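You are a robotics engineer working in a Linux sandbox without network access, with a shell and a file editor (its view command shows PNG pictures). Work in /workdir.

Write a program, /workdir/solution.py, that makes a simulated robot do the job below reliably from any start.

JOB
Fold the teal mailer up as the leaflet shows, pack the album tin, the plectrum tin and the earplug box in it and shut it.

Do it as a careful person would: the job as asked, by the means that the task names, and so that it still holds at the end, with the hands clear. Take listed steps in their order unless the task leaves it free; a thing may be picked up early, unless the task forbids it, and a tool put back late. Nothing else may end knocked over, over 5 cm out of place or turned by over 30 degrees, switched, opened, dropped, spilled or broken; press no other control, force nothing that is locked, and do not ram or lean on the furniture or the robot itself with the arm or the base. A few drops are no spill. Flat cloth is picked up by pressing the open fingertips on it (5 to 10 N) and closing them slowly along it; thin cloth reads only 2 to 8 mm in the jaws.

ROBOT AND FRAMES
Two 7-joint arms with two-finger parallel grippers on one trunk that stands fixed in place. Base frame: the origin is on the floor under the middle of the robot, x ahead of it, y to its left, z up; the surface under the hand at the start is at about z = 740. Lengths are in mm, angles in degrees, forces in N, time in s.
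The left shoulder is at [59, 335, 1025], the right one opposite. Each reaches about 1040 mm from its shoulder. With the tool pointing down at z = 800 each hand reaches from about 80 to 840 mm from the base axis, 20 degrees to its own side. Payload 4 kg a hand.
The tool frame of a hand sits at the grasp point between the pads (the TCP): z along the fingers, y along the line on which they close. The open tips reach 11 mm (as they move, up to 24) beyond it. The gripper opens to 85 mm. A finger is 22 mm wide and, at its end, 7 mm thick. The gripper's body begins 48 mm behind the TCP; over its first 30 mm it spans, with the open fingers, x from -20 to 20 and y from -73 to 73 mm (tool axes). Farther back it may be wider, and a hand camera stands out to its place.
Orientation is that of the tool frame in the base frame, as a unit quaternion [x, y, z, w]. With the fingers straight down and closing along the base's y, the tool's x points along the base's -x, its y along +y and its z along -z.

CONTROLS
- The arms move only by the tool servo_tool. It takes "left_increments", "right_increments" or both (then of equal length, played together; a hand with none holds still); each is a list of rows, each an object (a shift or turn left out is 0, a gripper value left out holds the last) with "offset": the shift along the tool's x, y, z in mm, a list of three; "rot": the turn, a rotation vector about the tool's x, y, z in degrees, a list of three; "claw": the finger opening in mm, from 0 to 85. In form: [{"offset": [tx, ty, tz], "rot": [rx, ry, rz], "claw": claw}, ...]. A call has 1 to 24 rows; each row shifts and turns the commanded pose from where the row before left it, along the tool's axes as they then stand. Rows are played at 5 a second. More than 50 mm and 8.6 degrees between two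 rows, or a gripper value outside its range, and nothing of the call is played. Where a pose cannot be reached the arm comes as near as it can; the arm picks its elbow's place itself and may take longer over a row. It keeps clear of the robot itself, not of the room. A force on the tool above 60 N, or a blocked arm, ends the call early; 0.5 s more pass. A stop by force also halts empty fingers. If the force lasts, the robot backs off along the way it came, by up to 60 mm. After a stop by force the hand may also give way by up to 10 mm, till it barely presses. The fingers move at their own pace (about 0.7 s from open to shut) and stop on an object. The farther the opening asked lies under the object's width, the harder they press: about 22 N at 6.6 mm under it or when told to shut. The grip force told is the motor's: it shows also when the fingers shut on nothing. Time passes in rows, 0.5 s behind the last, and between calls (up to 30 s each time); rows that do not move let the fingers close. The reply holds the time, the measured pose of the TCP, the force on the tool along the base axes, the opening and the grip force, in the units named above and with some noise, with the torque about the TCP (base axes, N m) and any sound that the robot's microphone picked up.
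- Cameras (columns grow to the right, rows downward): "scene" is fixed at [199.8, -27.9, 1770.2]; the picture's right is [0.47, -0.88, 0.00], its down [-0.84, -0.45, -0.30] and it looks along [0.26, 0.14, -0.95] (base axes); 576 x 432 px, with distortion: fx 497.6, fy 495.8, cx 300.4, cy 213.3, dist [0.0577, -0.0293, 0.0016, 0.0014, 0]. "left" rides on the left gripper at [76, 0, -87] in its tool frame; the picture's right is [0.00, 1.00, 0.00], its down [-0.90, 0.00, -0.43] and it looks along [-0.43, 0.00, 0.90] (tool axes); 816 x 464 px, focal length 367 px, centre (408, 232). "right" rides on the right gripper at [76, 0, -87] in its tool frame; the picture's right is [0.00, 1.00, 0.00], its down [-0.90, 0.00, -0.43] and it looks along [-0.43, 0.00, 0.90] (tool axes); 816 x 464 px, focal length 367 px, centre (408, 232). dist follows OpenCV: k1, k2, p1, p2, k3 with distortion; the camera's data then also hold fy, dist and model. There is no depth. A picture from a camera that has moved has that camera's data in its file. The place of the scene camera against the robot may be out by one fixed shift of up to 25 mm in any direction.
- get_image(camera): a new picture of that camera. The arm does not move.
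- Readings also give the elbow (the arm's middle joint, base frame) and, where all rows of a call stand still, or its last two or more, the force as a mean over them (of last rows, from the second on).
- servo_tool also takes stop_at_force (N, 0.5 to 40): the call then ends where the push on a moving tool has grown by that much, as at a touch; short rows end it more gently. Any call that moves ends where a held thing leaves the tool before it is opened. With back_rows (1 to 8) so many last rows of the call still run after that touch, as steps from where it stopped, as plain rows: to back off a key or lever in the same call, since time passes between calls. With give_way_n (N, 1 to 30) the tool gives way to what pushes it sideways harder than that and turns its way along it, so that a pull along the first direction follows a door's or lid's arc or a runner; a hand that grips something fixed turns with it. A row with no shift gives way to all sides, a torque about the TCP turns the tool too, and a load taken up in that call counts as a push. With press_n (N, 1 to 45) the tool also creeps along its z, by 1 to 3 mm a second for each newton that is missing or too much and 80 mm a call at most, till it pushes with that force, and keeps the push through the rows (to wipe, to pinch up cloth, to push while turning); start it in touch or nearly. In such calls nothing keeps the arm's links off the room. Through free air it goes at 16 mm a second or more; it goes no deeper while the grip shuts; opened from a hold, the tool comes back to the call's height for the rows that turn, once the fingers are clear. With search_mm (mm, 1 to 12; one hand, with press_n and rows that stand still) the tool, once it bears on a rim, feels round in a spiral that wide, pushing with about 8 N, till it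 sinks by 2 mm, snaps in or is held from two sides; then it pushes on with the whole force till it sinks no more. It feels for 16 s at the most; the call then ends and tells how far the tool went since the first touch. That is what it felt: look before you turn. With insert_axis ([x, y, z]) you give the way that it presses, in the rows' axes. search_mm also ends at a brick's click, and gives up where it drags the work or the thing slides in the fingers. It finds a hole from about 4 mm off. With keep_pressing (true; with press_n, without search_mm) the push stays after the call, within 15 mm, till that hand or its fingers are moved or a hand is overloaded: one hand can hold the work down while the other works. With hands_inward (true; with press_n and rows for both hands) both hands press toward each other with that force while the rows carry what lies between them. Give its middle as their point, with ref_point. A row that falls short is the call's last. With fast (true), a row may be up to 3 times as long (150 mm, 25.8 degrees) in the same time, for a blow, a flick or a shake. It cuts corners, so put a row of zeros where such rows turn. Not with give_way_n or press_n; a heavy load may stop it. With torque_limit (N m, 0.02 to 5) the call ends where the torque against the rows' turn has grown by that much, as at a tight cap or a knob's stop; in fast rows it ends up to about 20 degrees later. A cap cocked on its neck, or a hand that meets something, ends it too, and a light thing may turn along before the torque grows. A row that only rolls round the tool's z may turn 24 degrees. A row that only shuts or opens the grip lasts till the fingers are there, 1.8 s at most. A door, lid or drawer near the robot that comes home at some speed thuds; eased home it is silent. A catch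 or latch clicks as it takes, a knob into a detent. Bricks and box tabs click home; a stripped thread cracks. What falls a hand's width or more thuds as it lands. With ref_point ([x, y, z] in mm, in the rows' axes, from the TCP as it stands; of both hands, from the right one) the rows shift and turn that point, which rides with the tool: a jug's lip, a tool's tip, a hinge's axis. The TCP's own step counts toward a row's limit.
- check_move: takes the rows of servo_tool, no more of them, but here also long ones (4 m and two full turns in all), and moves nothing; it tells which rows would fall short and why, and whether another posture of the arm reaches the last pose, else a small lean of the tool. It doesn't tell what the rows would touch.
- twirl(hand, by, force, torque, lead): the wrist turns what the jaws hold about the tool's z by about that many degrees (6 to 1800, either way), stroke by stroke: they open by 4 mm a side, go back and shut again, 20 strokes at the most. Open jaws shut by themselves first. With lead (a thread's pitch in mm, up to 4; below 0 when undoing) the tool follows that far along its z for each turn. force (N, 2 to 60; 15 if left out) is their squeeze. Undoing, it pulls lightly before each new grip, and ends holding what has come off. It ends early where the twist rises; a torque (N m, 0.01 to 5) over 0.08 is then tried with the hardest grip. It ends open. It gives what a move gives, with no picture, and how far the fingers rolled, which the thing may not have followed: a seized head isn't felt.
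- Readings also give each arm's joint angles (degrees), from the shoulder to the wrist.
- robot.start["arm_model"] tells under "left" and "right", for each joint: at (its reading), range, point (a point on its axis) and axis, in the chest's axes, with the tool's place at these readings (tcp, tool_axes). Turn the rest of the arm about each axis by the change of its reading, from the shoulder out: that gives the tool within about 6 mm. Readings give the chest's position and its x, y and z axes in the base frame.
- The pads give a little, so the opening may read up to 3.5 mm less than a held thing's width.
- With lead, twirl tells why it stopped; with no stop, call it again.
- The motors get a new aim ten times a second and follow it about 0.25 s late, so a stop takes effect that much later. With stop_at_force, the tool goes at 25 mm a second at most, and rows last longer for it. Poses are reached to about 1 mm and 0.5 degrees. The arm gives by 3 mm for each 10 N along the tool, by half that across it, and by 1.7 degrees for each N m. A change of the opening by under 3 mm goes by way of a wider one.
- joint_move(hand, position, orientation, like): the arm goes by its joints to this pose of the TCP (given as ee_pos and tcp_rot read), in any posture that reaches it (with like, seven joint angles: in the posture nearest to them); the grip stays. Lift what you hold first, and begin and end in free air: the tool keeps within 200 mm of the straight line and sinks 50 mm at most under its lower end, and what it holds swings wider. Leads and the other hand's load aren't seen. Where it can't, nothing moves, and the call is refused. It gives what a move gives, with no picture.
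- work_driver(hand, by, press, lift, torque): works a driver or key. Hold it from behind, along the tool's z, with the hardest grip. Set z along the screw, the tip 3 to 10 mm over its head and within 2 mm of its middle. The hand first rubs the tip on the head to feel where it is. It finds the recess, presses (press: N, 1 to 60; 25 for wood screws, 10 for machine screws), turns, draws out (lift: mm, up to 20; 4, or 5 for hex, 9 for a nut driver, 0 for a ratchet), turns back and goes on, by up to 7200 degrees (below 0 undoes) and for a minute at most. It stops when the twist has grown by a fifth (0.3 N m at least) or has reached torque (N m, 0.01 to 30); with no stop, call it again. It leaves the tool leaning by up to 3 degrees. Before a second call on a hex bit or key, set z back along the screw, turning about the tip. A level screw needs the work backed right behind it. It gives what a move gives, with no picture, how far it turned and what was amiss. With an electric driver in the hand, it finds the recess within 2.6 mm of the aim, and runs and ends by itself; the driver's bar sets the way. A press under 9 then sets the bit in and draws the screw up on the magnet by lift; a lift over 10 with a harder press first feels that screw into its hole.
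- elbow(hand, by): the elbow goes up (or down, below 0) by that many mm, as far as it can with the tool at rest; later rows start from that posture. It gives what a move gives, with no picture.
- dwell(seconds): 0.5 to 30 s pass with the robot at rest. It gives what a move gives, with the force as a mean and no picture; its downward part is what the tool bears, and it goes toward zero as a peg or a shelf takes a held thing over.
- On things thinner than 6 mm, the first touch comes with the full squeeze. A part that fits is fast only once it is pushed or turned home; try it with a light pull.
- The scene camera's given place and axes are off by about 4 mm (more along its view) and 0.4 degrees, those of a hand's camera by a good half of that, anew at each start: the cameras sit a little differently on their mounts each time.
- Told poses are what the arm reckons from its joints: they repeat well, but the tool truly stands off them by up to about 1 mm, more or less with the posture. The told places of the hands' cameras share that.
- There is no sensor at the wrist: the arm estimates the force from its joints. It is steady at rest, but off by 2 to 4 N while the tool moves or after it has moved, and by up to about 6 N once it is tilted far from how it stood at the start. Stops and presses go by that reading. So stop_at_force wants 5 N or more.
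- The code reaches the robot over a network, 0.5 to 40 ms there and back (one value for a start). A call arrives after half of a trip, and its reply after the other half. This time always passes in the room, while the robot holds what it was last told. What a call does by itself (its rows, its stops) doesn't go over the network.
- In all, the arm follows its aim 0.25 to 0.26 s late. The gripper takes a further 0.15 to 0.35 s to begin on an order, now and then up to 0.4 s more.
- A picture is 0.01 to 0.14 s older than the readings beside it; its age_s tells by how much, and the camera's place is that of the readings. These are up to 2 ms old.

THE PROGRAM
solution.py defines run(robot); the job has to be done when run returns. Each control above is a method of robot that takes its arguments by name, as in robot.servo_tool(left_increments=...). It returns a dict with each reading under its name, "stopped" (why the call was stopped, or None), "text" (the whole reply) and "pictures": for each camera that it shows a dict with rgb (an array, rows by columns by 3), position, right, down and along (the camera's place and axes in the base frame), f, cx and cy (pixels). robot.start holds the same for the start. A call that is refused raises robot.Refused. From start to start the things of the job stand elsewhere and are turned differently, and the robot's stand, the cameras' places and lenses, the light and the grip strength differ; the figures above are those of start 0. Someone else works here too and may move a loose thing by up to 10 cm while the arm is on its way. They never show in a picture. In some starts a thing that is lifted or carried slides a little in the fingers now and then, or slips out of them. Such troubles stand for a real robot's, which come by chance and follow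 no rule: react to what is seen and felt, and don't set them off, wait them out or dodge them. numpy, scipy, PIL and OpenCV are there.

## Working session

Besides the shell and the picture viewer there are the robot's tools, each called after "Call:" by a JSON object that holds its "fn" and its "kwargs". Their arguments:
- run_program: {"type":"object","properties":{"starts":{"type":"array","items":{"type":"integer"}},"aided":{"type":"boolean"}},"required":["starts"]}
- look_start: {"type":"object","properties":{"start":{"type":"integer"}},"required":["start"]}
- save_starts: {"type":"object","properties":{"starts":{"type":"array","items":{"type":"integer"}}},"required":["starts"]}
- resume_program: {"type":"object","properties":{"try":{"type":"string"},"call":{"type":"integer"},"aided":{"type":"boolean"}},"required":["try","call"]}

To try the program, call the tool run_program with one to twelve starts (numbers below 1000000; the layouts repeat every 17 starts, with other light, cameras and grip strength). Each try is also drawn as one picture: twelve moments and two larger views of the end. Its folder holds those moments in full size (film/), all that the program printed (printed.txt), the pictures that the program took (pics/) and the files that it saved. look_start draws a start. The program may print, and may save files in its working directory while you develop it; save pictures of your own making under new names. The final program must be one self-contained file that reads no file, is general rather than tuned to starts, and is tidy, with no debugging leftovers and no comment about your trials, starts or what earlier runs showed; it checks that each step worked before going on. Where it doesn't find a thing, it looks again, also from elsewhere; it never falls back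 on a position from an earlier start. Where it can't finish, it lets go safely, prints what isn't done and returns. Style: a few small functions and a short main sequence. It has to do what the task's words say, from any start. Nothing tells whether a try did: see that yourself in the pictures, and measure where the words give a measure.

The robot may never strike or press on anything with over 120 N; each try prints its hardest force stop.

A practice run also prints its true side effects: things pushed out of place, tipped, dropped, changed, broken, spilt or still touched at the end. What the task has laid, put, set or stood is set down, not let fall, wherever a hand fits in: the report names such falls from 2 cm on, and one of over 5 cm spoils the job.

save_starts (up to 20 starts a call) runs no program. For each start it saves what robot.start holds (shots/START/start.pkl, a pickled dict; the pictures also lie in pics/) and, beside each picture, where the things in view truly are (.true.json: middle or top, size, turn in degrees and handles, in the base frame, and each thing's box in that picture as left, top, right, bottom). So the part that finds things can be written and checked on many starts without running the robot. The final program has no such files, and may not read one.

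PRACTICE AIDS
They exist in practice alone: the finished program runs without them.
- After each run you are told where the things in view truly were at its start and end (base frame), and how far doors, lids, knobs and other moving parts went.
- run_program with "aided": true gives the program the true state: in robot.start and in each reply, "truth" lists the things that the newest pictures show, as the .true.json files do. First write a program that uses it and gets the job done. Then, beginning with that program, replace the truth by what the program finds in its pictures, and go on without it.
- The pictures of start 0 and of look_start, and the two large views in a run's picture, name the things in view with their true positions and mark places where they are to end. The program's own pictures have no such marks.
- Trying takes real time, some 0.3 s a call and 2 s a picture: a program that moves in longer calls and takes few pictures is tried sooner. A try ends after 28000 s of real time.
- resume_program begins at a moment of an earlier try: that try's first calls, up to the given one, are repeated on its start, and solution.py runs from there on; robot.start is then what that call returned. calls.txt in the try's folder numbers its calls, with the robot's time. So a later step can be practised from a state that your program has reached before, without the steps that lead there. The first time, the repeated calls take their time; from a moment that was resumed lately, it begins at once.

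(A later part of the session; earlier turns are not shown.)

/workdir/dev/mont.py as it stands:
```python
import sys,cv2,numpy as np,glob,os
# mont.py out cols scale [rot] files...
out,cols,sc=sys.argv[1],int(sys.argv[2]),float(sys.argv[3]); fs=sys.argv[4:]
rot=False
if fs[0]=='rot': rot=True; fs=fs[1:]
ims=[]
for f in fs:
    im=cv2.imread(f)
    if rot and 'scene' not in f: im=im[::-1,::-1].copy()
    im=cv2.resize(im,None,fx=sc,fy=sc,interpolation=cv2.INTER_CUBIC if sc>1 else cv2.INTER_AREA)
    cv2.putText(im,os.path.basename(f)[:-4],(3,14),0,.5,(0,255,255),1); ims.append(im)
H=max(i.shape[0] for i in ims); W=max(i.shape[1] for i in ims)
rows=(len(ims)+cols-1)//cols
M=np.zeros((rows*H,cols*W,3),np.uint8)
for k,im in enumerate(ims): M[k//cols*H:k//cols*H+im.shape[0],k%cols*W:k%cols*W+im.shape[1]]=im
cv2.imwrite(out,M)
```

```bash
cd /workdir && ls -la . src dev runs && cat src/a_core.py
```

```text
.:
total 44
drwxr-xr-x  8 agent agent 4096 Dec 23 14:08 .
drwxr-xr-x 22 root  root  4096 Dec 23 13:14 ..
drwxr-xr-x  2 agent agent 4096 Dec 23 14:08 dev
drwxr-xr-x  2 agent agent 4096 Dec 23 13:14 pics
drwxr-xr-x 12 agent agent 4096 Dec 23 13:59 runs
drwxr-xr-x 19 agent agent 4096 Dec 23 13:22 shots
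-rw-r--r--  1 agent agent 5687 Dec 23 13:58 solution.py
drwxr-xr-x  2 agent agent 4096 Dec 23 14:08 src
drwxr-xr-x  3 agent agent 4096 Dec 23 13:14 start0

dev:
total 56
drwxr-xr-x 2 agent agent  4096 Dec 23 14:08 .
drwxr-xr-x 8 agent agent  4096 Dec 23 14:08 ..
-rw-r--r-- 1 agent agent  4444 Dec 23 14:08 aid.py
-rw-r--r-- 1 agent agent  1536 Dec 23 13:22 base0.py
-rw-r--r-- 1 agent agent  1771 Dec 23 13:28 kin.py
-rwxr-xr-x 1 agent agent   270 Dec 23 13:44 last.sh
-rw-r--r-- 1 agent agent  4807 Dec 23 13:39 lib1.py
-rw-r--r-- 1 agent agent 12194 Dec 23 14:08 mock.py
-rw-r--r-- 1 agent agent   727 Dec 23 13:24 mont.py
-rw-r--r-- 1 agent agent  1427 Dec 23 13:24 ortho.py

runs:
total 48
drwxr-xr-x 12 agent agent 4096 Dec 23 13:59 .
drwxr-xr-x  8 agent agent 4096 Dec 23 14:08 ..
drwxr-xr-x  4 agent agent 4096 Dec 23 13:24 002_start3
drwxr-xr-x  4 agent agent 4096 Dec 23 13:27 003_start13
drwxr-xr-x  4 agent agent 4096 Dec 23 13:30 004_start13
drwxr-xr-x  4 agent agent 4096 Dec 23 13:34 005_start13
drwxr-xr-x  4 agent agent 4096 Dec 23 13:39 006_start13
drwxr-xr-x  4 agent agent 4096 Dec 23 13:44 007_start13
drwxr-xr-x  4 agent agent 4096 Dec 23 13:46 008_start13
drwxr-xr-x  4 agent agent 4096 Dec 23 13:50 009_start13
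drwxr-xr-x  4 agent agent 4096 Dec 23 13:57 010_start13
drwxr-xr-x  4 agent agent 4096 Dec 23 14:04 011_start13

src:
total 16
drwxr-xr-x 2 agent agent 4096 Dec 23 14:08 .
drwxr-xr-x 8 agent agent 4096 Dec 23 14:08 ..
-rw-r--r-- 1 agent agent 7198 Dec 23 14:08 a_core.py
"""Fold the teal mailer, pack the three things in it and shut it.

Most poses are given in the mailer's frame: the origin lies on the table under the middle of its
floor, X runs to the right side wall, Y to the back wall and lid, Z up. Moves are written for the
right hand and mirrored for the left one. Lengths are in mm, angles in degrees.
"""
import cv2
import numpy as np
from scipy.spatial.transform import Rotation

X, Y, Z = np.eye(3)
TABLE = 740.0
CARD = 2.6


class Failed(Exception):
    """A step did not work and could not be put right."""


# ---------------------------------------------------------------- geometry

def shift(*v):
    T = np.eye(4)
    T[:3, 3] = np.hstack(v)
    return T


def turn(axis, deg, about=(0, 0, 0)):
    T = np.eye(4)
    T[:3, :3] = cv2.Rodrigues(np.radians(deg) * np.asarray(axis, float))[0]
    T[:3, 3] = about - T[:3, :3] @ about
    return T


def apply(T, points):
    return np.asarray(points, float) @ T[:3, :3].T + T[:3, 3]


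def heading(T):
    return np.degrees(np.arctan2(T[1, 0], T[0, 0]))


def wrap(deg, period=360):
    return (deg + period / 2) % period - period / 2


def on_table(x, y, yaw):
    return shift(x, y, TABLE) @ turn(Z, yaw)


# ---------------------------------------------------------------- the blank

def make_panels():
    """name: (parent, point on the crease, crease axis, outline), all as the blank lies flat."""
    def whole(half):
        return half + [(-x, y) for x, y in half[::-1]]

    ear = [(80, 57), (124, 57), (129, 62), (129, 106.5), (104.5, 120), (80, 122)]
    panels = {
        "floor": (None, (0, 0), X, whole([(83.3, -54), (83.3, 54)])),
        "front": ("floor", (0, -54), -X, whole([(4, -114), (9, -118), (11, -124), (80, -124), (80, -54)])),
        "back": ("floor", (0, 54), X, whole([(80, 54), (80, 125)])),
        "lid": ("back", (0, 125), X, whole([(72.1, 125), (72.1, 229.5)])),
        "flap": ("lid", (0, 229.5), X, whole([(67, 229.5), (67, 274), (64.5, 284), (57.5, 291), (48, 293.5)])),
    }
    sides = {
        "front ear": ("front", 80, [(x, -y) for x, y in ear[::-1]]),
        "back ear": ("back", 80, ear),
        "wing": ("lid", 72.1, [(72.1, 127.3), (84, 129.5), (100, 138), (117, 152), (133, 171), (133, 200.5), (72.1, 222)]),
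        "wall": ("floor", 83.3, [(83.3, -54.5), (154.3, -54.5), (154.3, 54.5), (83.3, 54.5)]),
        "top": ("wall", 154.3, [(154.3, -51), (161.2, -51), (161.2, 51), (154.3, 51)]),
        "inner": ("top", 161.2, [(161.2, -51), (229, -47.7), (229, 47.7), (161.2, 51)]),
    }
    for side, sign in (("right", 1), ("left", -1)):
        for name, (parent, crease, outline) in sides.items():
            parent = f"{side} {parent}" if parent in sides else parent
            outline = [(sign * x, y) for x, y in outline[::sign]]
            panels[f"{side} {name}"] = (parent, (sign * crease, 0), -sign * Y, outline)
    return panels


PANELS = make_panels()


def panel_poses(frame, folds):
    poses = {None: frame}
    for name, (parent, point, axis, _) in PANELS.items():
        poses[name] = poses[parent] @ turn(axis, folds.get(name, 0), (*point, CARD / 2))
    return poses


# ---------------------------------------------------------------- hands

def tip_reach(claw):
    """How far the fingertips stand beyond the TCP at this opening."""
    return np.sqrt(57.5 ** 2 - (claw / 2 - 5.5) ** 2) - 33.3


def attitude(camera, out=0, back=0):
    """Fingers down with the camera toward a heading, then the wrist leant outward and backward."""
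    return turn(X, -back) @ turn(Y, out) @ turn(Z, camera) @ turn(X, 180)


def tips(point, att, claw=0, x=0, y=0):
    """The waypoint that brings the spot (x, y) of the fingertips' plane to a point."""
    return shift(point) @ att @ shift(-x, -y, -tip_reach(claw)), claw


class Hand:
    """One arm, with the pose that it was last told."""

    def __init__(self, rig, name):
        self.rig, self.name = rig, name
        self.sign = 1 if name == "right" else -1
        self.aim, self.claw = self.pose(), 85

    def read(self, what):
        return np.array(self.rig.reply[f"{self.name}_{what}"])

    def pose(self):
        T = shift(self.read("ee_pos"))
        T[:3, :3] = Rotation.from_quat(self.read("tcp_rot")).as_matrix()
        return T

    def mirrored(self, T):
        return np.diag([self.sign, 1, 1, 1]) @ T @ np.diag([1, self.sign, 1, 1])

    def place(self, frame, way):
        """Right-hand waypoints in a frame, as this hand's waypoints in the base frame."""
        return [(frame @ self.mirrored(T), claw) for T, claw in way]

    def local(self, frame):
        return self.mirrored(np.linalg.inv(frame) @ self.pose())

    def steps(self, way, step):
        """Waypoints cut into steps that fit one row each."""
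        poses, (start, opening) = [], (self.aim, self.claw)
        for goal, claw in way:
            travel = goal[:3, 3] - start[:3, 3]
            swing = Rotation.from_matrix(start[:3, :3].T @ goal[:3, :3]).as_rotvec(degrees=True)
            count = int(max(np.linalg.norm(travel) / step, np.linalg.norm(swing) / 8.5)) + 1
            for part in np.arange(1, count + 1) / count:
                poses.append((shift(travel * part) @ start @ turn(swing, part), opening + (claw - opening) * part))
            start, opening = goal, claw
        return poses

    def row(self, goal, claw):
        change = np.linalg.inv(self.aim) @ goal
        self.aim, self.claw = goal, claw
        swing = Rotation.from_matrix(change[:3, :3]).as_rotvec(degrees=True)
        return {"offset": change[:3, 3].tolist(), "rot": swing.tolist(), "claw": float(np.clip(claw, 0, 85))}

    def go(self, frame, way, step=45):
        self.rig.play({self: self.place(frame, way)}, step)

    def nudge(self, by, claw=None, step=45):
        self.rig.play({self: [(shift(by) @ self.aim, self.claw if claw is None else claw)]}, step)


class Rig:
    """The robot and its latest readings."""

    def __init__(self, robot):
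        self.robot, self.reply = robot, robot.start
        self.left, self.right = self.hands = Hand(self, "left"), Hand(self, "right")
        self.left.other, self.right.other = self.right, self.left

    def call(self, control, **arguments):
        self.reply = getattr(self.robot, control)(**arguments)
        return self.reply

    def wait(self, seconds):
        self.call("dwell", seconds=seconds)

    def resync(self):
        for hand in self.hands:
            hand.aim = hand.pose()

    def play(self, ways, step=45):
        """Move one hand or both through waypoints in the base frame."""
        steps = {hand: hand.steps(way, step) for hand, way in ways.items()}
        count = max(map(len, steps.values()))
        for first in range(0, count, 24):
            rows = {f"{hand.name}_increments": [hand.row(*poses[min(i, len(poses) - 1)])
                                                for i in range(first, min(first + 24, count))]
                    for hand, poses in steps.items()}
            reply = self.call("servo_tool", **rows)
            if reply["stopped"] or "out of reach" in reply["text"]:
                self.resync()
                raise Failed(reply["stopped"] or "a pose was out of reach")
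```

```bash
cd /workdir && cat dev/mock.py && cat dev/aid.py
```

```text
"""Rough offline stand-in, built from my own measurements, for clearance checks."""
import sys; sys.path.insert(0,'/workdir/dev')
import numpy as np, mujoco, cv2, copy
from scipy.spatial.transform import Rotation as Rot
from scipy.spatial import ConvexHull
from kin import ARM
exec(open('/workdir/src/a_core.py').read())
def v(*a): return ' '.join('%.6f'%(x/1000) for x in np.hstack(a))
def bar(n,p,q,hx,hy,extra=''):
    p,q=np.array(p,float),np.array(q,float); d=q-p; a=np.arctan2(-d[0],d[1])
    return f'<geom name="{n}" class="h" pos="{v(0,(p+q)/2)}" size="{v(hx,hy,np.linalg.norm(d)/2+3)}" euler="{a} 0 0"/>'
def hand_xml(h):
    s=f'<body name="{h}" gravcomp="1"><freejoint name="{h}"/><inertial pos="0 0 0" mass="2" diaginertia=".02 .02 .02"/>'
    B=lambda n,p,z,e='': f'<geom name="{h[0]}.{n}" class="h" pos="{v(p)}" size="{v(z)}" {e}/>'
    s+=B('palm',(0,0,-74),(15,26,26))+B('palm2',(0,0,-85),(18,42,14))+B('cyl',(0,0,-135),(38.5,35),'type="cylinder"')+B('wrist',(0,0,-260),(44,90),'type="cylinder"')
    s+=B('backbox',(-44,0,-101),(12,16,21))+B('camera',(82,0,-100),(14,14,14),'euler="0 -.445 0"')+B('bracket',(55,0,-115),(20,5,4),'euler="0 -.445 0"')+B('white',(58,0,-151),(24,46,14))
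    eq=''
    for k,e in (('a',''),('b','euler="0 0 3.14159265"')):
        n=h[0]+'.'; J=lambda j: f'<joint name="{h}{k}{j}" axis="1 0 0" armature=".003" damping=".05"/><inertial pos="0 0 0" mass=".02" diaginertia="1e-5 1e-5 1e-5"/>'
        s+=f'<body {e}><body pos="{v(0,13.2,-77.5)}" gravcomp="1">{J(1)}{bar(n+"link"+k,(0,0),(37,44),19.5,5.5)}<body pos="{v(0,37,44)}" gravcomp="1">{J(2)}'
        s+=B('pad'+k,(0,-4.45,25.45),(11,3.25,18.75),'rgba=".6 .6 .6 1"')+B('finger'+k,(0,2,19),(8,3.3,19))+bar(n+'foll'+k,(0,3),(18,-6.5),13.5,6.5)+'</body></body>'
        s+=f'<body pos="{v(0,30.6,-83.5)}" gravcomp="1">{J(3)}{bar(n+"drv"+k,(0,0),(31.5,-4),9,7)}{bar(n+"knuckle"+k,(31.5,-4),(37,44),14,6)}</body></body>'
        eq+=f'<joint joint1="{h}{k}2" joint2="{h}{k}1" polycoef="0 -1 0 0 0"/><joint joint1="{h}{k}3" joint2="{h}{k}1"/>'
    eq+=f'<joint joint1="{h}a1" joint2="{h}b1"/>'
    return s+'</body>',eq
LEN={'front':160,'back':160,'lid':144,'flap':134,'ear':65,'wing':95,'wall':108,'top':102,'inner':102}
ITEMS={'album tin':(82,50),'plectrum tin':(60,36),'earplug box':(66,42)}
def build(limit):
    meshes=''
    def body(n):
        nonlocal meshes
        par,pt,ax,out=PANELS[n]; o=np.array(pt,float); po=np.array(PANELS[par][1]) if par else o
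        P=np.array(out)-o
        if n.endswith('top'): P=P*[.8,1]+[np.sign(pt[0])*.7,0]
        meshes+=f'<mesh name="{n}" vertex="{v(*[(x,y,z) for x,y in P for z in (-1.3,1.3)])}"/>'
        s=f'<body name="{n}" pos="{v(o-po,0)}">'+(f'<joint name="{n}" axis="{v(ax*1000)}" range="-1.6 {np.radians(limit)}" armature="2e-5" damping=".002" frictionloss=".003"/>' if par else '<freejoint name="floor"/>')
        s+=f'<geom name="{n}" type="mesh" mesh="{n}" density="190" rgba=".2 .6 .6 1"/>'
        return s+''.join(body(c) for c in PANELS if PANELS[c][0]==n)+'</body>'
    b=body('floor'); hl,el=hand_xml('left'); hr,er=hand_xml('right')
    it=''.join(f'<body name="{n}"><freejoint name="{n}"/><geom name="{n}" type="box" size="{v(a/2,c/2,8)}" mass=".04" rgba=".8 .3 .2 1"/></body>' for n,(a,c) in ITEMS.items())
    return mujoco.MjModel.from_xml_string(f'''<mujoco><compiler angle="radian"/><option timestep=".001" integrator="implicitfast" cone="elliptic" impratio="20"/>
<default><geom friction=".45" solref=".003 1" solimp=".97 .995 .0005"/><equality solref=".003 1" solimp=".99 .999 .001"/><default class="h"><geom type="box" friction=".7" rgba=".3 .3 .3 1" mass="0"/></default></default><asset>{meshes}</asset>
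<worldbody><geom name="table" type="plane" pos="0 0 .74" size="2 2 1"/>{b}{hl}{hr}{it}</worldbody><equality>{el}{er}</equality></mujoco>''')
class Refused(Exception): pass
class Mock:
    Refused=Refused
    def __init__(s,x,y,yaw,folds={},items=((450,380,0),(600,380,0),(650,-330,0)),limit=170):
        s.m=m=build(limit); s.d=d=mujoco.MjData(m)
            n=m.geom(g).name
            m.geom_contype[g],m.geom_conaffinity[g]=(2,1) if n[:2]=='l.' else (4,1) if n[:2]=='r.' else (1,1)
        def put(n,T): d.joint(n).qpos[:]=np.r_[T[:3,3]/1000,Rot.from_matrix(T[:3,:3]).as_quat(scalar_first=True)]
        s.put=put; put('floor',on_table(x,y,yaw)@shift(0,0,1.3))
        for n,p in zip(ITEMS,items): put(n,on_table(*p[:3])@shift(0,0,8+(p[3] if len(p)>3 else 0)))
        s.names=[n for n in PANELS if n!='floor']; s.qa=np.array([m.joint(n).qposadr[0] for n in s.names]); s.ji=np.array([m.joint(n).id for n in s.names])
        s.k=np.array([LEN[n.split()[-1]] for n in s.names])*.001
        s.rest=np.array([folds.get(n,0.) for n in s.names],float); d.qpos[s.qa]=np.radians(s.rest); s.peak=abs(s.rest)*2
        s.locked={'left':False,'right':False}
        for h in s.locked:
            if folds.get(h+' inner',0)==90:
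                s.locked[h]=True
                for k in ('wall','top','inner'): s.rest[s.names.index(h+' '+k)]=51
        s.aim={};s.claw={};s.w={};s.q={}
        for h,g in (('left',1),('right',-1)):
            s.aim[h]=shift(480,g*250,1030)@attitude(180); put(h,s.aim[h]); s.claw[h]=s.w[h]=85.; s.q[h]=np.array([-10,25,-38,82,15,78,150.])
        s.film=[]; s.notes={}; s.n=0; s.sound=''; s.run({h:(s.aim[h],85) for h in s.aim},.3); s.start=s.reply(); s.verbose=True
    def T(s,n):
        T=shift(s.d.body(n).xpos*1000); T[:3,:3]=s.d.body(n).xmat.reshape(3,3); return T
    def width(s,h):
        a=s.d.joint(h+'a1').qpos[0]; return 2*(13.2+37*np.cos(a)-44*np.sin(a)-7.7)
    def run(s,goals,dur):
        m,d=s.m,s.d; n=max(1,int(round(dur/.01))); a0=dict(s.aim)
        rv={h:Rot.from_matrix(a0[h][:3,:3].T@g[0][:3,:3]).as_rotvec(degrees=True) for h,g in goals.items()}
        for h,g in goals.items(): s.claw[h]=g[1]
        for i in range(n):
            for h in s.aim:
                if h in goals: s.aim[h]=shift((goals[h][0][:3,3]-a0[h][:3,3])*(i+1)/n)@a0[h]@turn(rv[h],(i+1)/n)
                j=m.joint(h); qa,da=j.qposadr[0],j.dofadr[0]
                R=np.zeros(9); mujoco.mju_quat2Mat(R,d.qpos[qa+3:qa+7]); R=R.reshape(3,3)
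                K=np.array([1400,1400,2700]); d.qfrc_applied[da:da+3]=K*(s.aim[h][:3,3]/1000-d.qpos[qa:qa+3])
                d.qfrc_applied[da+3:da+6]=35*cv2.Rodrigues(R.T@s.aim[h][:3,:3])[0].ravel(); m.dof_damping[da:da+6]=np.r_[K,35,35,35]*.08
                s.w[h]+=np.clip((s.claw[h] if s.claw[h]>0 else -7)-s.w[h],-1.3,1.3); ja=m.joint(h+'a1').dofadr[0]
                d.qfrc_applied[ja]=np.clip((s.width(h)-max(s.w[h],-.3 if s.width(h)<.5 else -7))*3.3,-22,22)*.11; m.dof_damping[ja]=1.
            th=np.degrees(d.qpos[s.qa]); s.peak=np.maximum(s.peak,abs(th))
            up=.65*(th-11.6); s.rest=np.where((up>s.rest)&(th>s.rest+11.6),np.maximum(s.rest+(up-s.rest)*.01/3,up-.2*abs(up)),s.rest)
            dn=np.where(th<-11.6,.65*(th+11.6),(th+11.6)*1.3); s.rest=np.where((dn<s.rest)&(th<s.rest-11.6),s.rest+(dn-s.rest)*.01/.5,s.rest)
            m.qpos_spring[s.qa]=np.radians(s.rest); m.jnt_stiffness[s.ji]=s.k*np.interp(s.peak,[10,25,60],[4.5,2,1])
            for h,g in (('left',-1),('right',1)):
                b=m.body(h+' inner').id; F=s.T('floor'); p=apply(np.linalg.inv(F)@s.T(h+' inner'),(g*69,0,0))
                if not s.locked[h] and abs(g*p[0]-76.4)<1.2 and p[2]<6: s.locked[h]=True; s.sound+='click '
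                if s.locked[h]:
                    for k in ('wall','top','inner'):
                        i_=s.names.index(h+' '+k); m.qpos_spring[s.qa[i_]]=np.pi/2; m.jnt_stiffness[s.ji[i_]]=6
            mujoco.mj_step(m,d,10)
            if i%4==0:
                f=np.zeros(6)
                for c in range(d.ncon):
                    a,b=m.geom(d.contact.geom[c,0]).name,m.geom(d.contact.geom[c,1]).name
                    if '.' in b: a,b=b,a
                    if '.' in a:
                        mujoco.mj_contactForce(m,d,c,f); k=a+'>'+b; s.notes[k]=max(s.notes.get(k,0),f[0])
        for h in goals:
            s.q[h],e,er=ARM[h].ik(s.aim[h][:3,3],s.aim[h][:3,:3],s.q[h],it=12,null=3)
            if e>1.5 or er>1: s.notes['!IK '+h]=max(e,er,s.notes.get('!IK '+h,0))
            lim=np.minimum(s.q[h]-ARM[h].rng[:,0],ARM[h].rng[:,1]-s.q[h])
            if lim.min()<8: s.notes['!lim %s j%d'%(h,lim.argmin()+1)]=s.q[h][lim.argmin()]
        L=[g for g in range(m.ngeom) if m.geom_contype[g]==2]; R=[g for g in range(m.ngeom) if m.geom_contype[g]==4]
        dd,a,b=min((mujoco.mj_geomDistance(m,d,a,b,.04,None),a,b) for a in L for b in R)
        if dd<.03: k='!near '+m.geom(a).name+' '+m.geom(b).name; s.notes[k]=min(s.notes.get(k,99),dd*1000)
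        s.film.append((s.n,d.time,d.qpos.copy()))
    def folds(s): return dict(zip(s.names,np.degrees(s.d.qpos[s.qa])))
    def reply(s):
        r={'stopped':None,'text':s.sound,'clock':s.d.time,'mock':(s.T('floor')@shift(0,0,-1.3),s.folds(),{n:s.T(n) for n in ITEMS}),'notes':s.notes}; s.sound=''; s.notes={}
        for h in s.aim:
            T=s.T(h); r[h+'_ee_pos']=T[:3,3].tolist(); r[h+'_tcp_rot']=Rot.from_matrix(T[:3,:3]).as_quat().tolist(); r[h+'_gripper_width']=s.width(h)
            r[h+'_wrist_force']=((T[:3,3]-s.aim[h][:3,3])*[1.4,1.4,2.7]).tolist(); r[h+'_joint angles']=s.q[h].tolist(); r[h+'_elbow']=ARM[h].fk(s.q[h])[2][3].tolist()
        return r
    def servo_tool(s,left_increments=None,right_increments=None,**kw):
        s.n+=1; rows={h:r for h,r in (('left',left_increments),('right',right_increments)) if r}
        for i in range(len(list(rows.values())[0])):
            s.run({h:(s.aim[h]@shift(r[i]['offset'])@turn(r[i]['rot'],1),r[i]['claw']) for h,r in rows.items()},.2)
        s.run({},.5); return s.reply()
    def dwell(s,seconds): s.n+=1; s.run({},seconds); return s.reply()
    def get_image(s,camera): s.n+=1; return s.reply()
    def joint_move(s,hand,position,orientation,like=None):
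        s.n+=1; T=shift(position); T[:3,:3]=Rot.from_quat(orientation).as_matrix(); s.aim[hand]=T; s.put(hand,T)
        s.q[hand]=ARM[hand].ik(T[:3,3],T[:3,:3],like or s.q[hand])[0]; s.run({},.2); return s.reply()
    def draw(s,qpos,views,size=420,scale=1.1,centre=(0,0,90)):
        m=s.m; d=mujoco.MjData(m); d.qpos[:]=qpos; mujoco.mj_kinematics(m,d); out=[]
        F=shift(d.body('floor').xpos*1000); F[:3,:3]=d.body('floor').xmat.reshape(3,3); F=on_table(*F[:2,3],heading(F))
        for az,el in views:
            V=np.linalg.inv(F@shift(centre)@turn(Z,az)@turn(X,-90-el)); im=np.full((size,size,3),235,np.uint8); zb=np.full((size,size),1e9); U,W=np.meshgrid(np.arange(size),np.arange(size))
            for g in range(1,m.ngeom):
                z=m.geom_size[g]
                if m.geom_type[g]==7: i=m.geom_dataid[g]; P=m.mesh_vert[m.mesh_vertadr[i]:m.mesh_vertadr[i]+m.mesh_vertnum[i]]
                elif m.geom_type[g]==5: P=np.array([(z[0]*np.cos(a),z[0]*np.sin(a),k*z[1]) for a in np.arange(12)*np.pi/6 for k in (-1,1)])
                else: P=np.array([(a,b,c) for a in (-1,1) for b in (-1,1) for c in (-1,1)])*z
                P=apply(V,(P@d.geom_xmat[g].reshape(3,3).T+d.geom_xpos[g])*1000)*scale+size/2; H=ConvexHull(P)
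                for e in np.unique(H.equations.round(3),axis=0):
                    if e[2]>-.02: continue
                    pts=cv2.convexHull(P[abs(P@e[:3]+e[3])<.6][:,:2].round().astype(np.int32)); mk=np.zeros((size,size),np.uint8)
                    if pts is None: continue
                    cv2.fillConvexPoly(mk,pts,1); cv2.polylines(mk,[pts],True,2); dep=-(e[0]*U+e[1]*W+e[3])/e[2]; ok=(mk>0)&(dep<zb)
                    col=m.geom_rgba[g,2::-1]*255*(.6+.6*abs(e[:3]@[.3,.5,.8])); zb[ok]=dep[ok]; im[ok]=np.clip(col,0,255); im[ok&(mk==2)]=col*.4
            if el==0: cv2.line(im,(0,int(size/2+centre[2]*scale)),(size,int(size/2+centre[2]*scale)),(0,0,0))
            out.append(im)
        return out
    def sheet(s,times,views=((0,0),(90,0)),path='/tmp/a.png',**kw):
        cols=[]
        for t in times:
            n,tt,q=min(s.film,key=lambda f:abs(f[1]-t)); im=np.vstack(s.draw(q,views,**kw)); cv2.putText(im,'%d %.1fs'%(n,tt),(4,16),0,.55,(0,0,200),1); cols.append(im)
        cv2.imwrite(path,np.hstack(cols))

# ================= practice only: logging and true state
import pickle, sys
LOG = sys.stdout if 'MOCK' in globals() else open('log.txt', 'w')
def log(*a):
    print(*[' '.join('%.1f' % v for v in x).join('[]') if isinstance(x, np.ndarray) else '%.1f' % x if isinstance(x, float) else x for x in a], file=LOG, flush=True)
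TRUE_NAMES = {'front wall': 'front', 'back wall': 'back', 'lid': 'lid', 'tuck flap': 'flap'}
for _s in ('left', 'right'):
    TRUE_NAMES.update({f'{_s} {a}': f'{_s} {b}' for a, b in {'front ear': 'front ear', 'back ear': 'back ear', 'lid wing': 'wing', 'outer wall': 'wall', 'wall top': 'top', 'inner wall': 'inner'}.items()})
SHORT = {n: n if ' ' not in n else n[0].upper() + {'front ear': 'fe', 'back ear': 'be'}.get(n.split(' ', 1)[1], n.split()[1]) for n in PANELS}
def true_state(reply):
    if 'mock' in reply:
        T, folds, items = reply['mock']
        return on_table(*T[:2, 3], heading(T)), folds, items, np.degrees(np.arccos(min(1, T[2, 2])))
    things = {t['name']: t for t in reply.get('truth') or []}
    if 'teal mailer' not in things: return None, {TRUE_NAMES[n[12:]]: t['now'] for n, t in things.items() if n[12:] in TRUE_NAMES}, {}, 0
    parts = {TRUE_NAMES[n[12:]]: t for n, t in things.items() if n[12:] in TRUE_NAMES}
    folds = {n: t['now'] for n, t in parts.items()}
    m = things['teal mailer']; a = [0j]; b = [complex(*m['centre'][:2])]; poses = panel_poses(np.eye(4), folds)
    for n, t in parts.items():
        p = PANELS[n][0]
        while p in folds: p = PANELS[p][0]
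        if p != 'floor': continue
        y = {'front ear': -90.2, 'back ear': 90.2, 'wing': 175.9}.get(n.split(' ', 1)[-1], PANELS[n][1][1])
        a.append(complex(*apply(poses[n], (PANELS[n][1][0], y, 1.3))[:2])); b.append(complex(*t['pivot'][:2]))
    a, b = np.array(a), np.array(b); q = np.sum((b - b.mean()) * np.conj(a - a.mean())) + 3300 * np.exp(1j * np.radians(m['yaw'])); q /= abs(q); o = b.mean() - q * a.mean()
    items = {n: shift(t['centre']) @ turn(Z, t['yaw']) @ turn(X, t['tilt']) for n, t in things.items() if n in ('album tin', 'plectrum tin', 'earplug box')}
    return on_table(o.real, o.imag, np.degrees(np.angle(q))), folds, items, m['tilt']
_call = Rig.call
HIST = []; SEEN = {}
def logged(self, control, **kw):
    r = _call(self, control, **kw); F, folds, items, tilt = true_state(r)
    box = getattr(self, 'box', None)
    HIST.append({'n': CALL0 + len(HIST) + 1, 'control': control, 'reply': {k: v for k, v in r.items() if k != 'pictures'}, 'aim': {h.name: (h.aim.tolist(), float(h.claw)) for h in self.hands},
                 'pic': {c: {k: v for k, v in p.items()} for c, p in (r.get('pictures') or {}).items()} if control == 'get_image' else None,
                 'box': None if box is None else (box.frame.tolist(), {k: float(v) for k, v in box.folds.items()}), 'extra': dev_extra(self)})
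    out = [HIST[-1]['n'], '%.0fs' % r['clock'], next(f.f_code.co_name for f in iter_frames() if f.f_code.co_name not in ('logged', 'play', 'go', 'nudge', 'wait', '<genexpr>', '<listcomp>', 'iter_frames'))]
    G = F if F is not None else box.frame if box is not None else np.eye(4)
    for h in self.hands:
        if h.name + '_increments' in kw or kw.get('hand') == h.name:
            w = float(h.read('gripper_width'))
            out += [h.name[0].upper(), apply(np.linalg.inv(G) @ h.pose(), (0, 0, tip_reach(w))), 'e', G[:3, :3].T @ (h.pose() - h.aim)[:3, 3], 'w', w]
            if 'mock' not in r: out += ['F', G[:3, :3].T @ h.read('wrist_force')]
    if F is not None:
        now = np.array([*F[:2, 3], heading(F), tilt])
        if np.abs(now - SEEN.get('pose', 0)).max() > .8: out += ['BOX', now]; SEEN['pose'] = now
    for n, a in folds.items():
        if abs(a - SEEN.get(n, 0)) > 1.5: out.append('%s=%.0f' % (SHORT[n], a)); SEEN[n] = a
    out += [l[:170] for l in r['text'].split('\n') if l and not l.startswith(('left_', 'right_', 'chest', 'clock', 'taken')) and 'joints allow' not in l and 'mean' not in l]
    out += ['{%s %.0f}' % kv for kv in r.get('notes', {}).items() if kv[0][0] == '!' or ('pad' not in kv[0] and kv[1] > .05)]
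    if len(out) > 3: log(*out)
    return r
def dev_extra(rig): return {h.name: h.mount.tolist() for h in rig.hands if hasattr(h, 'mount')}
def iter_frames():
    f = sys._getframe()
    while f: yield f; f = f.f_back
Rig.call = logged
CALL0 = 0
def dump():
    if 'MOCK' not in globals(): pickle.dump(HIST, open('hist.pkl', 'wb'))
```

```bash
cd /workdir && ls start0/pics pics runs/011_start13 runs/011_start13/* | head -60; cat start0/pics/000_scene.json; cat dev/kin.py; cat dev/last.sh; cat dev/ortho.py; cat dev/lib1.py
```

```text
runs/011_start13/calls.txt
runs/011_start13/film.png
runs/011_start13/log.txt
runs/011_start13/printed.txt
runs/011_start13/solution.py

pics:

runs/011_start13:
calls.txt
film
film.png
log.txt
pics
printed.txt
solution.py

runs/011_start13/film:
00_129s.png
01_137s.png
02_145s.png
03_155s.png
04_164s.png
05_174s.png
06_174s.png
07_185s.png
08_195s.png
09_220s.png
10_240s.png
11_251s.png

runs/011_start13/pics:
088_left.json
088_left.png

start0/pics:
000_left.json
000_left.png
000_right.json
000_right.png
000_scene.json
000_scene.png
{"position": [199.8, -27.9, 1770.2], "right": [0.4714, -0.8819, 0.0], "down": [-0.8412, -0.4496, -0.3003], "along": [0.2648, 0.1415, -0.9539], "f": 497.6, "cx": 300.4, "cy": 213.3, "fy": 495.8, "dist": [0.0577, -0.0293, 0.0016, 0.0014, 0], "model": "radial", "age_s": 0.021}import numpy as np, pickle
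from scipy.spatial.transform import Rotation as Rot
A=np.array
AM=pickle.load(open('/workdir/shots/13/start.pkl','rb'))['arm_model']
CH=A([0,0,1024.8])
def rod(a,t):
    K=A([[0,-a[2],a[1]],[a[2],0,-a[0]],[-a[1],a[0],0]]); return np.eye(3)+np.sin(t)*K+(1-np.cos(t))*K@K
class Arm:
    def __init__(s,h):
        m=AM[h]; s.at=A(m['at']); s.rng=A(m['range']); s.pt=A(m['point'])+CH; s.ax=A(m['axis']); s.ax/=np.linalg.norm(s.ax,axis=1)[:,None]
        s.tcp=A(m['tcp'])+CH; s.M=Rot.from_matrix(A(m['tool_axes']).T).as_matrix()
    def fk(s,q):
        R=np.eye(3); t=np.zeros(3); P=[];W=[]
        for i in range(7):
            p=R@s.pt[i]+t; w=R@s.ax[i]; P.append(p); W.append(w)
            Q=rod(w,np.radians(q[i]-s.at[i])); R=Q@R; t=Q@(t-p)+p
        return R@s.tcp+t,R@s.M,A(P),A(W)
    def ik(s,p,M,q,it=40,null=0.0):
        q=A(q,float)
        for _ in range(it):
            p0,M0,P,W=s.fk(q); e=np.r_[(p-p0)/300,Rot.from_matrix(M@M0.T).as_rotvec()]
            if np.linalg.norm(e)<1e-4 and not null: break
            J=np.vstack([np.cross(W,p0-P).T/300,W.T]); e=e*min(1,.3/max(1e-9,np.linalg.norm(e)))
            for k in range(3):
                Ji=J.T@np.linalg.inv(J@J.T+1e-3*np.eye(6)); d=np.degrees(Ji@e)
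                if null:
                    u=(q-s.rng.mean(1))/(s.rng[:,1]-s.rng[:,0])*2; d=d-(np.eye(7)-Ji@J)@(u**5)*null*(_<it-6)
                bad=((q+d<s.rng[:,0])&(q<=s.rng[:,0]+1e-6))|((q+d>s.rng[:,1])&(q>=s.rng[:,1]-1e-6))
                if not bad.any(): break
                J[:,bad]=0
            q=np.clip(q+d,s.rng[:,0],s.rng[:,1])
        p0,M0,P,W=s.fk(q)
        return q,np.linalg.norm(p-p0),np.degrees(np.linalg.norm(Rot.from_matrix(M@M0.T).as_rotvec()))
ARM={h:Arm(h) for h in ('left','right')}
#!/bin/bash
# last.sh [n pictures] [cols] [scale]
cd /workdir; D=$(ls -d runs/* | tail -1); date +%T; cat $D/log.txt | sed 's/| oF.*oerr [^]]*]//; s/, / /g' | cut -c1-260
[ -n "$1" ] && python3 dev/mont.py /tmp/a.png ${2:-3} ${3:-.7} $(ls $D/pics/*.png | tail -$1)
true
import cv2,numpy as np,json,sys
def load(f):
    d=json.load(open(f+'.json')); d['rgb']=cv2.imread(f+'.png')[:,:,::-1].copy()
    for k in ('position','right','down','along'): d[k]=np.array(d[k])
    return d
def proj(c,P):
    d=P-c['position']; z=d@c['along']; x=d@c['right']/z; y=d@c['down']/z
    if 'dist' in c:
        k1,k2,p1,p2,k3=c['dist']; r=x*x+y*y; g=1+k1*r+k2*r*r+k3*r**3
        x,y=x*g+2*p1*x*y+p2*(r+2*x*x), y*g+p1*(r+2*y*y)+2*p2*x*y
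    return np.stack([c['f']*x+c['cx'],c.get('fy',c['f'])*y+c['cy']],-1)
def ortho(c,o,yaw,xr,yr,s,z=743):
    X,Y=np.meshgrid(np.arange(xr[0],xr[1],1/s),np.arange(yr[1],yr[0],-1/s))
    a=np.radians(yaw); P=np.stack([o[0]+X*np.cos(a)-Y*np.sin(a),o[1]+X*np.sin(a)+Y*np.cos(a),X*0+z],-1)
    uv=proj(c,P).astype(np.float32)-.5
    return cv2.remap(c['rgb'],uv[...,0],uv[...,1],cv2.INTER_CUBIC)
def grid(im,xr,yr,s,st=20):
    im=im[:,:,::-1].copy(); ov=im.copy()
    for x in range(-(-xr[0]//st)*st,xr[1],st):
        u=int((x-xr[0])*s); cv2.line(ov,(u,0),(u,im.shape[0]),(0,0,255),1); 
    for y in range(-(-yr[0]//st)*st,yr[1],st):
        v=int((yr[1]-y)*s); cv2.line(ov,(0,v),(im.shape[1],v),(0,0,255),1)
    im=cv2.addWeighted(im,.8,ov,.2,0)
    for x in range(-(-xr[0]//st)*st,xr[1],st): cv2.putText(im,str(x),(int((x-xr[0])*s)+2,12),0,.4,(0,0,255))
    for y in range(-(-yr[0]//st)*st,yr[1],st): cv2.putText(im,str(y),(2,int((yr[1]-y)*s)-2),0,.4,(0,0,255))
    return im
import numpy as np, json, pickle
from scipy.spatial.transform import Rotation as Rot
A=np.array
def frame(z, y):
    z=A(z,float); z/=np.linalg.norm(z); y=A(y,float); y-=z*(y@z); y/=np.linalg.norm(y)
    return np.column_stack([np.cross(y,z),y,z])
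def turn(axis,deg):
    axis=A(axis,float); return Rot.from_rotvec(axis/np.linalg.norm(axis)*deg,degrees=True).as_matrix()
X,Y,Z=np.eye(3)
LOG=open('log.txt','w')
def log(*a):
    print(*[np.round(x,1).tolist() if isinstance(x,(np.ndarray,float)) else x for x in a],file=LOG,flush=True)
class Rig:
    def __init__(s,robot):
        s.r=robot; s.last=robot.start; s.n=0
        s.cmd={h:s.wpose(h) for h in ('left','right')}
        s.o=np.zeros(3); s.B=np.eye(3)
    def wpose(s,h): return A(s.last[h+'_ee_pos']), Rot.from_quat(s.last[h+'_tcp_rot']).as_matrix()
    def pose(s,h):
        p,M=s.wpose(h); return s.B.T@(p-s.o), s.B.T@M
    def aim(s,h):
        p,M=s.cmd[h]; return s.B.T@(p-s.o), s.B.T@M
    def force(s,h): return s.B.T@A(s.last[h+'_wrist_force'])
    def rows(s,h,way,step=40,deg=8):
        p0,M0=s.cmd[h]; rows=[]; poses=[]
        for w in way:
            p=s.o+s.B@A(w[0],float); M=s.B@w[1]
            rv=Rot.from_matrix(M0.T@M).as_rotvec(degrees=True)
            n=int(max(1,np.ceil(np.linalg.norm(p-p0)/step),np.ceil(np.linalg.norm(rv)/deg)))
            for i in range(n):
                row={'offset':(M0.T@(p-p0)/n).tolist(),'rot':(rv/n).tolist()}
                if len(w)>2 and w[2] is not None: row['claw']=float(w[2])
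                M0=M0@Rot.from_rotvec(rv/n,degrees=True).as_matrix()
                rows.append(row); poses.append((p0+(p-p0)*(i+1)/n,M0))
            p0=p
        return rows,poses
    def go(s,h,way,step=40,deg=8,tag='',**kw):
        rows,poses=s.rows(h,way,step,deg)
        for i in range(0,len(rows),24):
            s.last=s.r.servo_tool(**{h+'_increments':rows[i:i+24]},**kw); s.n+=1
            s.cmd[h]=poses[min(i+23,len(rows)-1)]
            s.show(h,tag)
            if s.last['stopped'] or 'press_n' in kw or 'out of reach' in s.last['text']:
                s.cmd[h]=s.wpose(h); break
        return s.last
    def jm(s,h,p,M,like=None):
        kw={'like':like} if like is not None else {}
        s.last=s.r.joint_move(hand=h,position=(s.o+s.B@A(p,float)).tolist(),orientation=Rot.from_matrix(s.B@M).as_quat().tolist(),**kw); s.n+=1
        s.cmd[h]=s.wpose(h); s.show(h,'jm')
    def show(s,h,tag=''):
        o='left' if h=='right' else 'right'
        extra=[l for l in s.last['text'].split('\n') if not l.startswith(('left_','right_','chest','clock')) and 'joints allow' not in l]
        log(s.n,tag,h,'p',s.pose(h)[0],'err',s.pose(h)[0]-s.aim(h)[0],'F',s.force(h),'w',s.last[h+'_gripper_width'],'| oF',s.force(o),'oerr',s.pose(o)[0]-s.aim(o)[0],*[e[:150].replace('the force on the tool changed by as much as was asked; the commanded pose now lies on','TOUCH')[:110] for e in extra])
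    def pic(s,c='scene'):
        r=s.r.get_image(camera=c); s.n+=1; s.tr=r.get('truth'); s.truth(r); return r['pictures'][c]
    def truth(s,r=None):
        T=(r or s.last).get('truth')
        if T is None: return
        if isinstance(T,dict): T=T['things']
        log('   T',*[(''.join(w[0] for w in t['name'].split()[2:])+'=%g'%t['now']) if 'now' in t else (t['centre'],t['yaw'],t['tilt']) for t in T if 'now' in t or t['name']=='teal mailer'])
    def true_frame(s,T):
        if isinstance(T,dict): T=T['things']
        piv={'back wall':(0,54),'front wall':(0,-54),'lid':(0,125.1),'tuck flap':(0,229.5)}
        for n,g in (('left',-1),('right',1)):
            for k,v in {'back ear':(79.9,90.2),'front ear':(79.9,-90.2),'inner wall':(161.2,0),'lid wing':(72.1,175.9),'outer wall':(83.3,0),'wall top':(154.3,0)}.items(): piv[n+' '+k]=(g*v[0],v[1])
        a=A([complex(*piv[t['name'][12:]]) for t in T if 'pivot' in t and t['name'][12:] in piv]); b=A([complex(*t['pivot'][:2]) for t in T if 'pivot' in t and t['name'][12:] in piv])
        q=np.sum((b-b.mean())*np.conj(a-a.mean())); q/=abs(q); o=b.mean()-q*a.mean()
        s.o=A([o.real,o.imag,740]); s.B=turn(Z,np.degrees(np.angle(q))); log('frame',s.o,np.degrees(np.angle(q)))
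def down(cam):
    "tool straight down with the camera toward this heading"
    return turn(Z,cam)@np.diag([1.,-1,-1])
def home(r):
    for h,g in (('left',1),('right',-1)):
        r.jm(h,[450,g*280,1020],down(0),like=[-15,25,-30,85,13,75,-40])
def reach(w): return -77.5+np.sqrt(57.5**2-(w/2-5.5)**2)+44.2
def corners(w):
    return A([[x,g*(w/2+y),reach(w)] for x in (-11,11) for g in (-1,1) for y in (0,6.5)])
def ang(r,name):
    for t in r.last.get('truth',[]):
        if t['name']=='teal mailer '+name: return t['now']
def press(r,h,n=15):
    p,M=r.aim(h); r.go(h,[(p,M)]*5,press_n=n,keep_pressing=True,insert_axis=(M.T@-Z).tolist(),tag='press')
```

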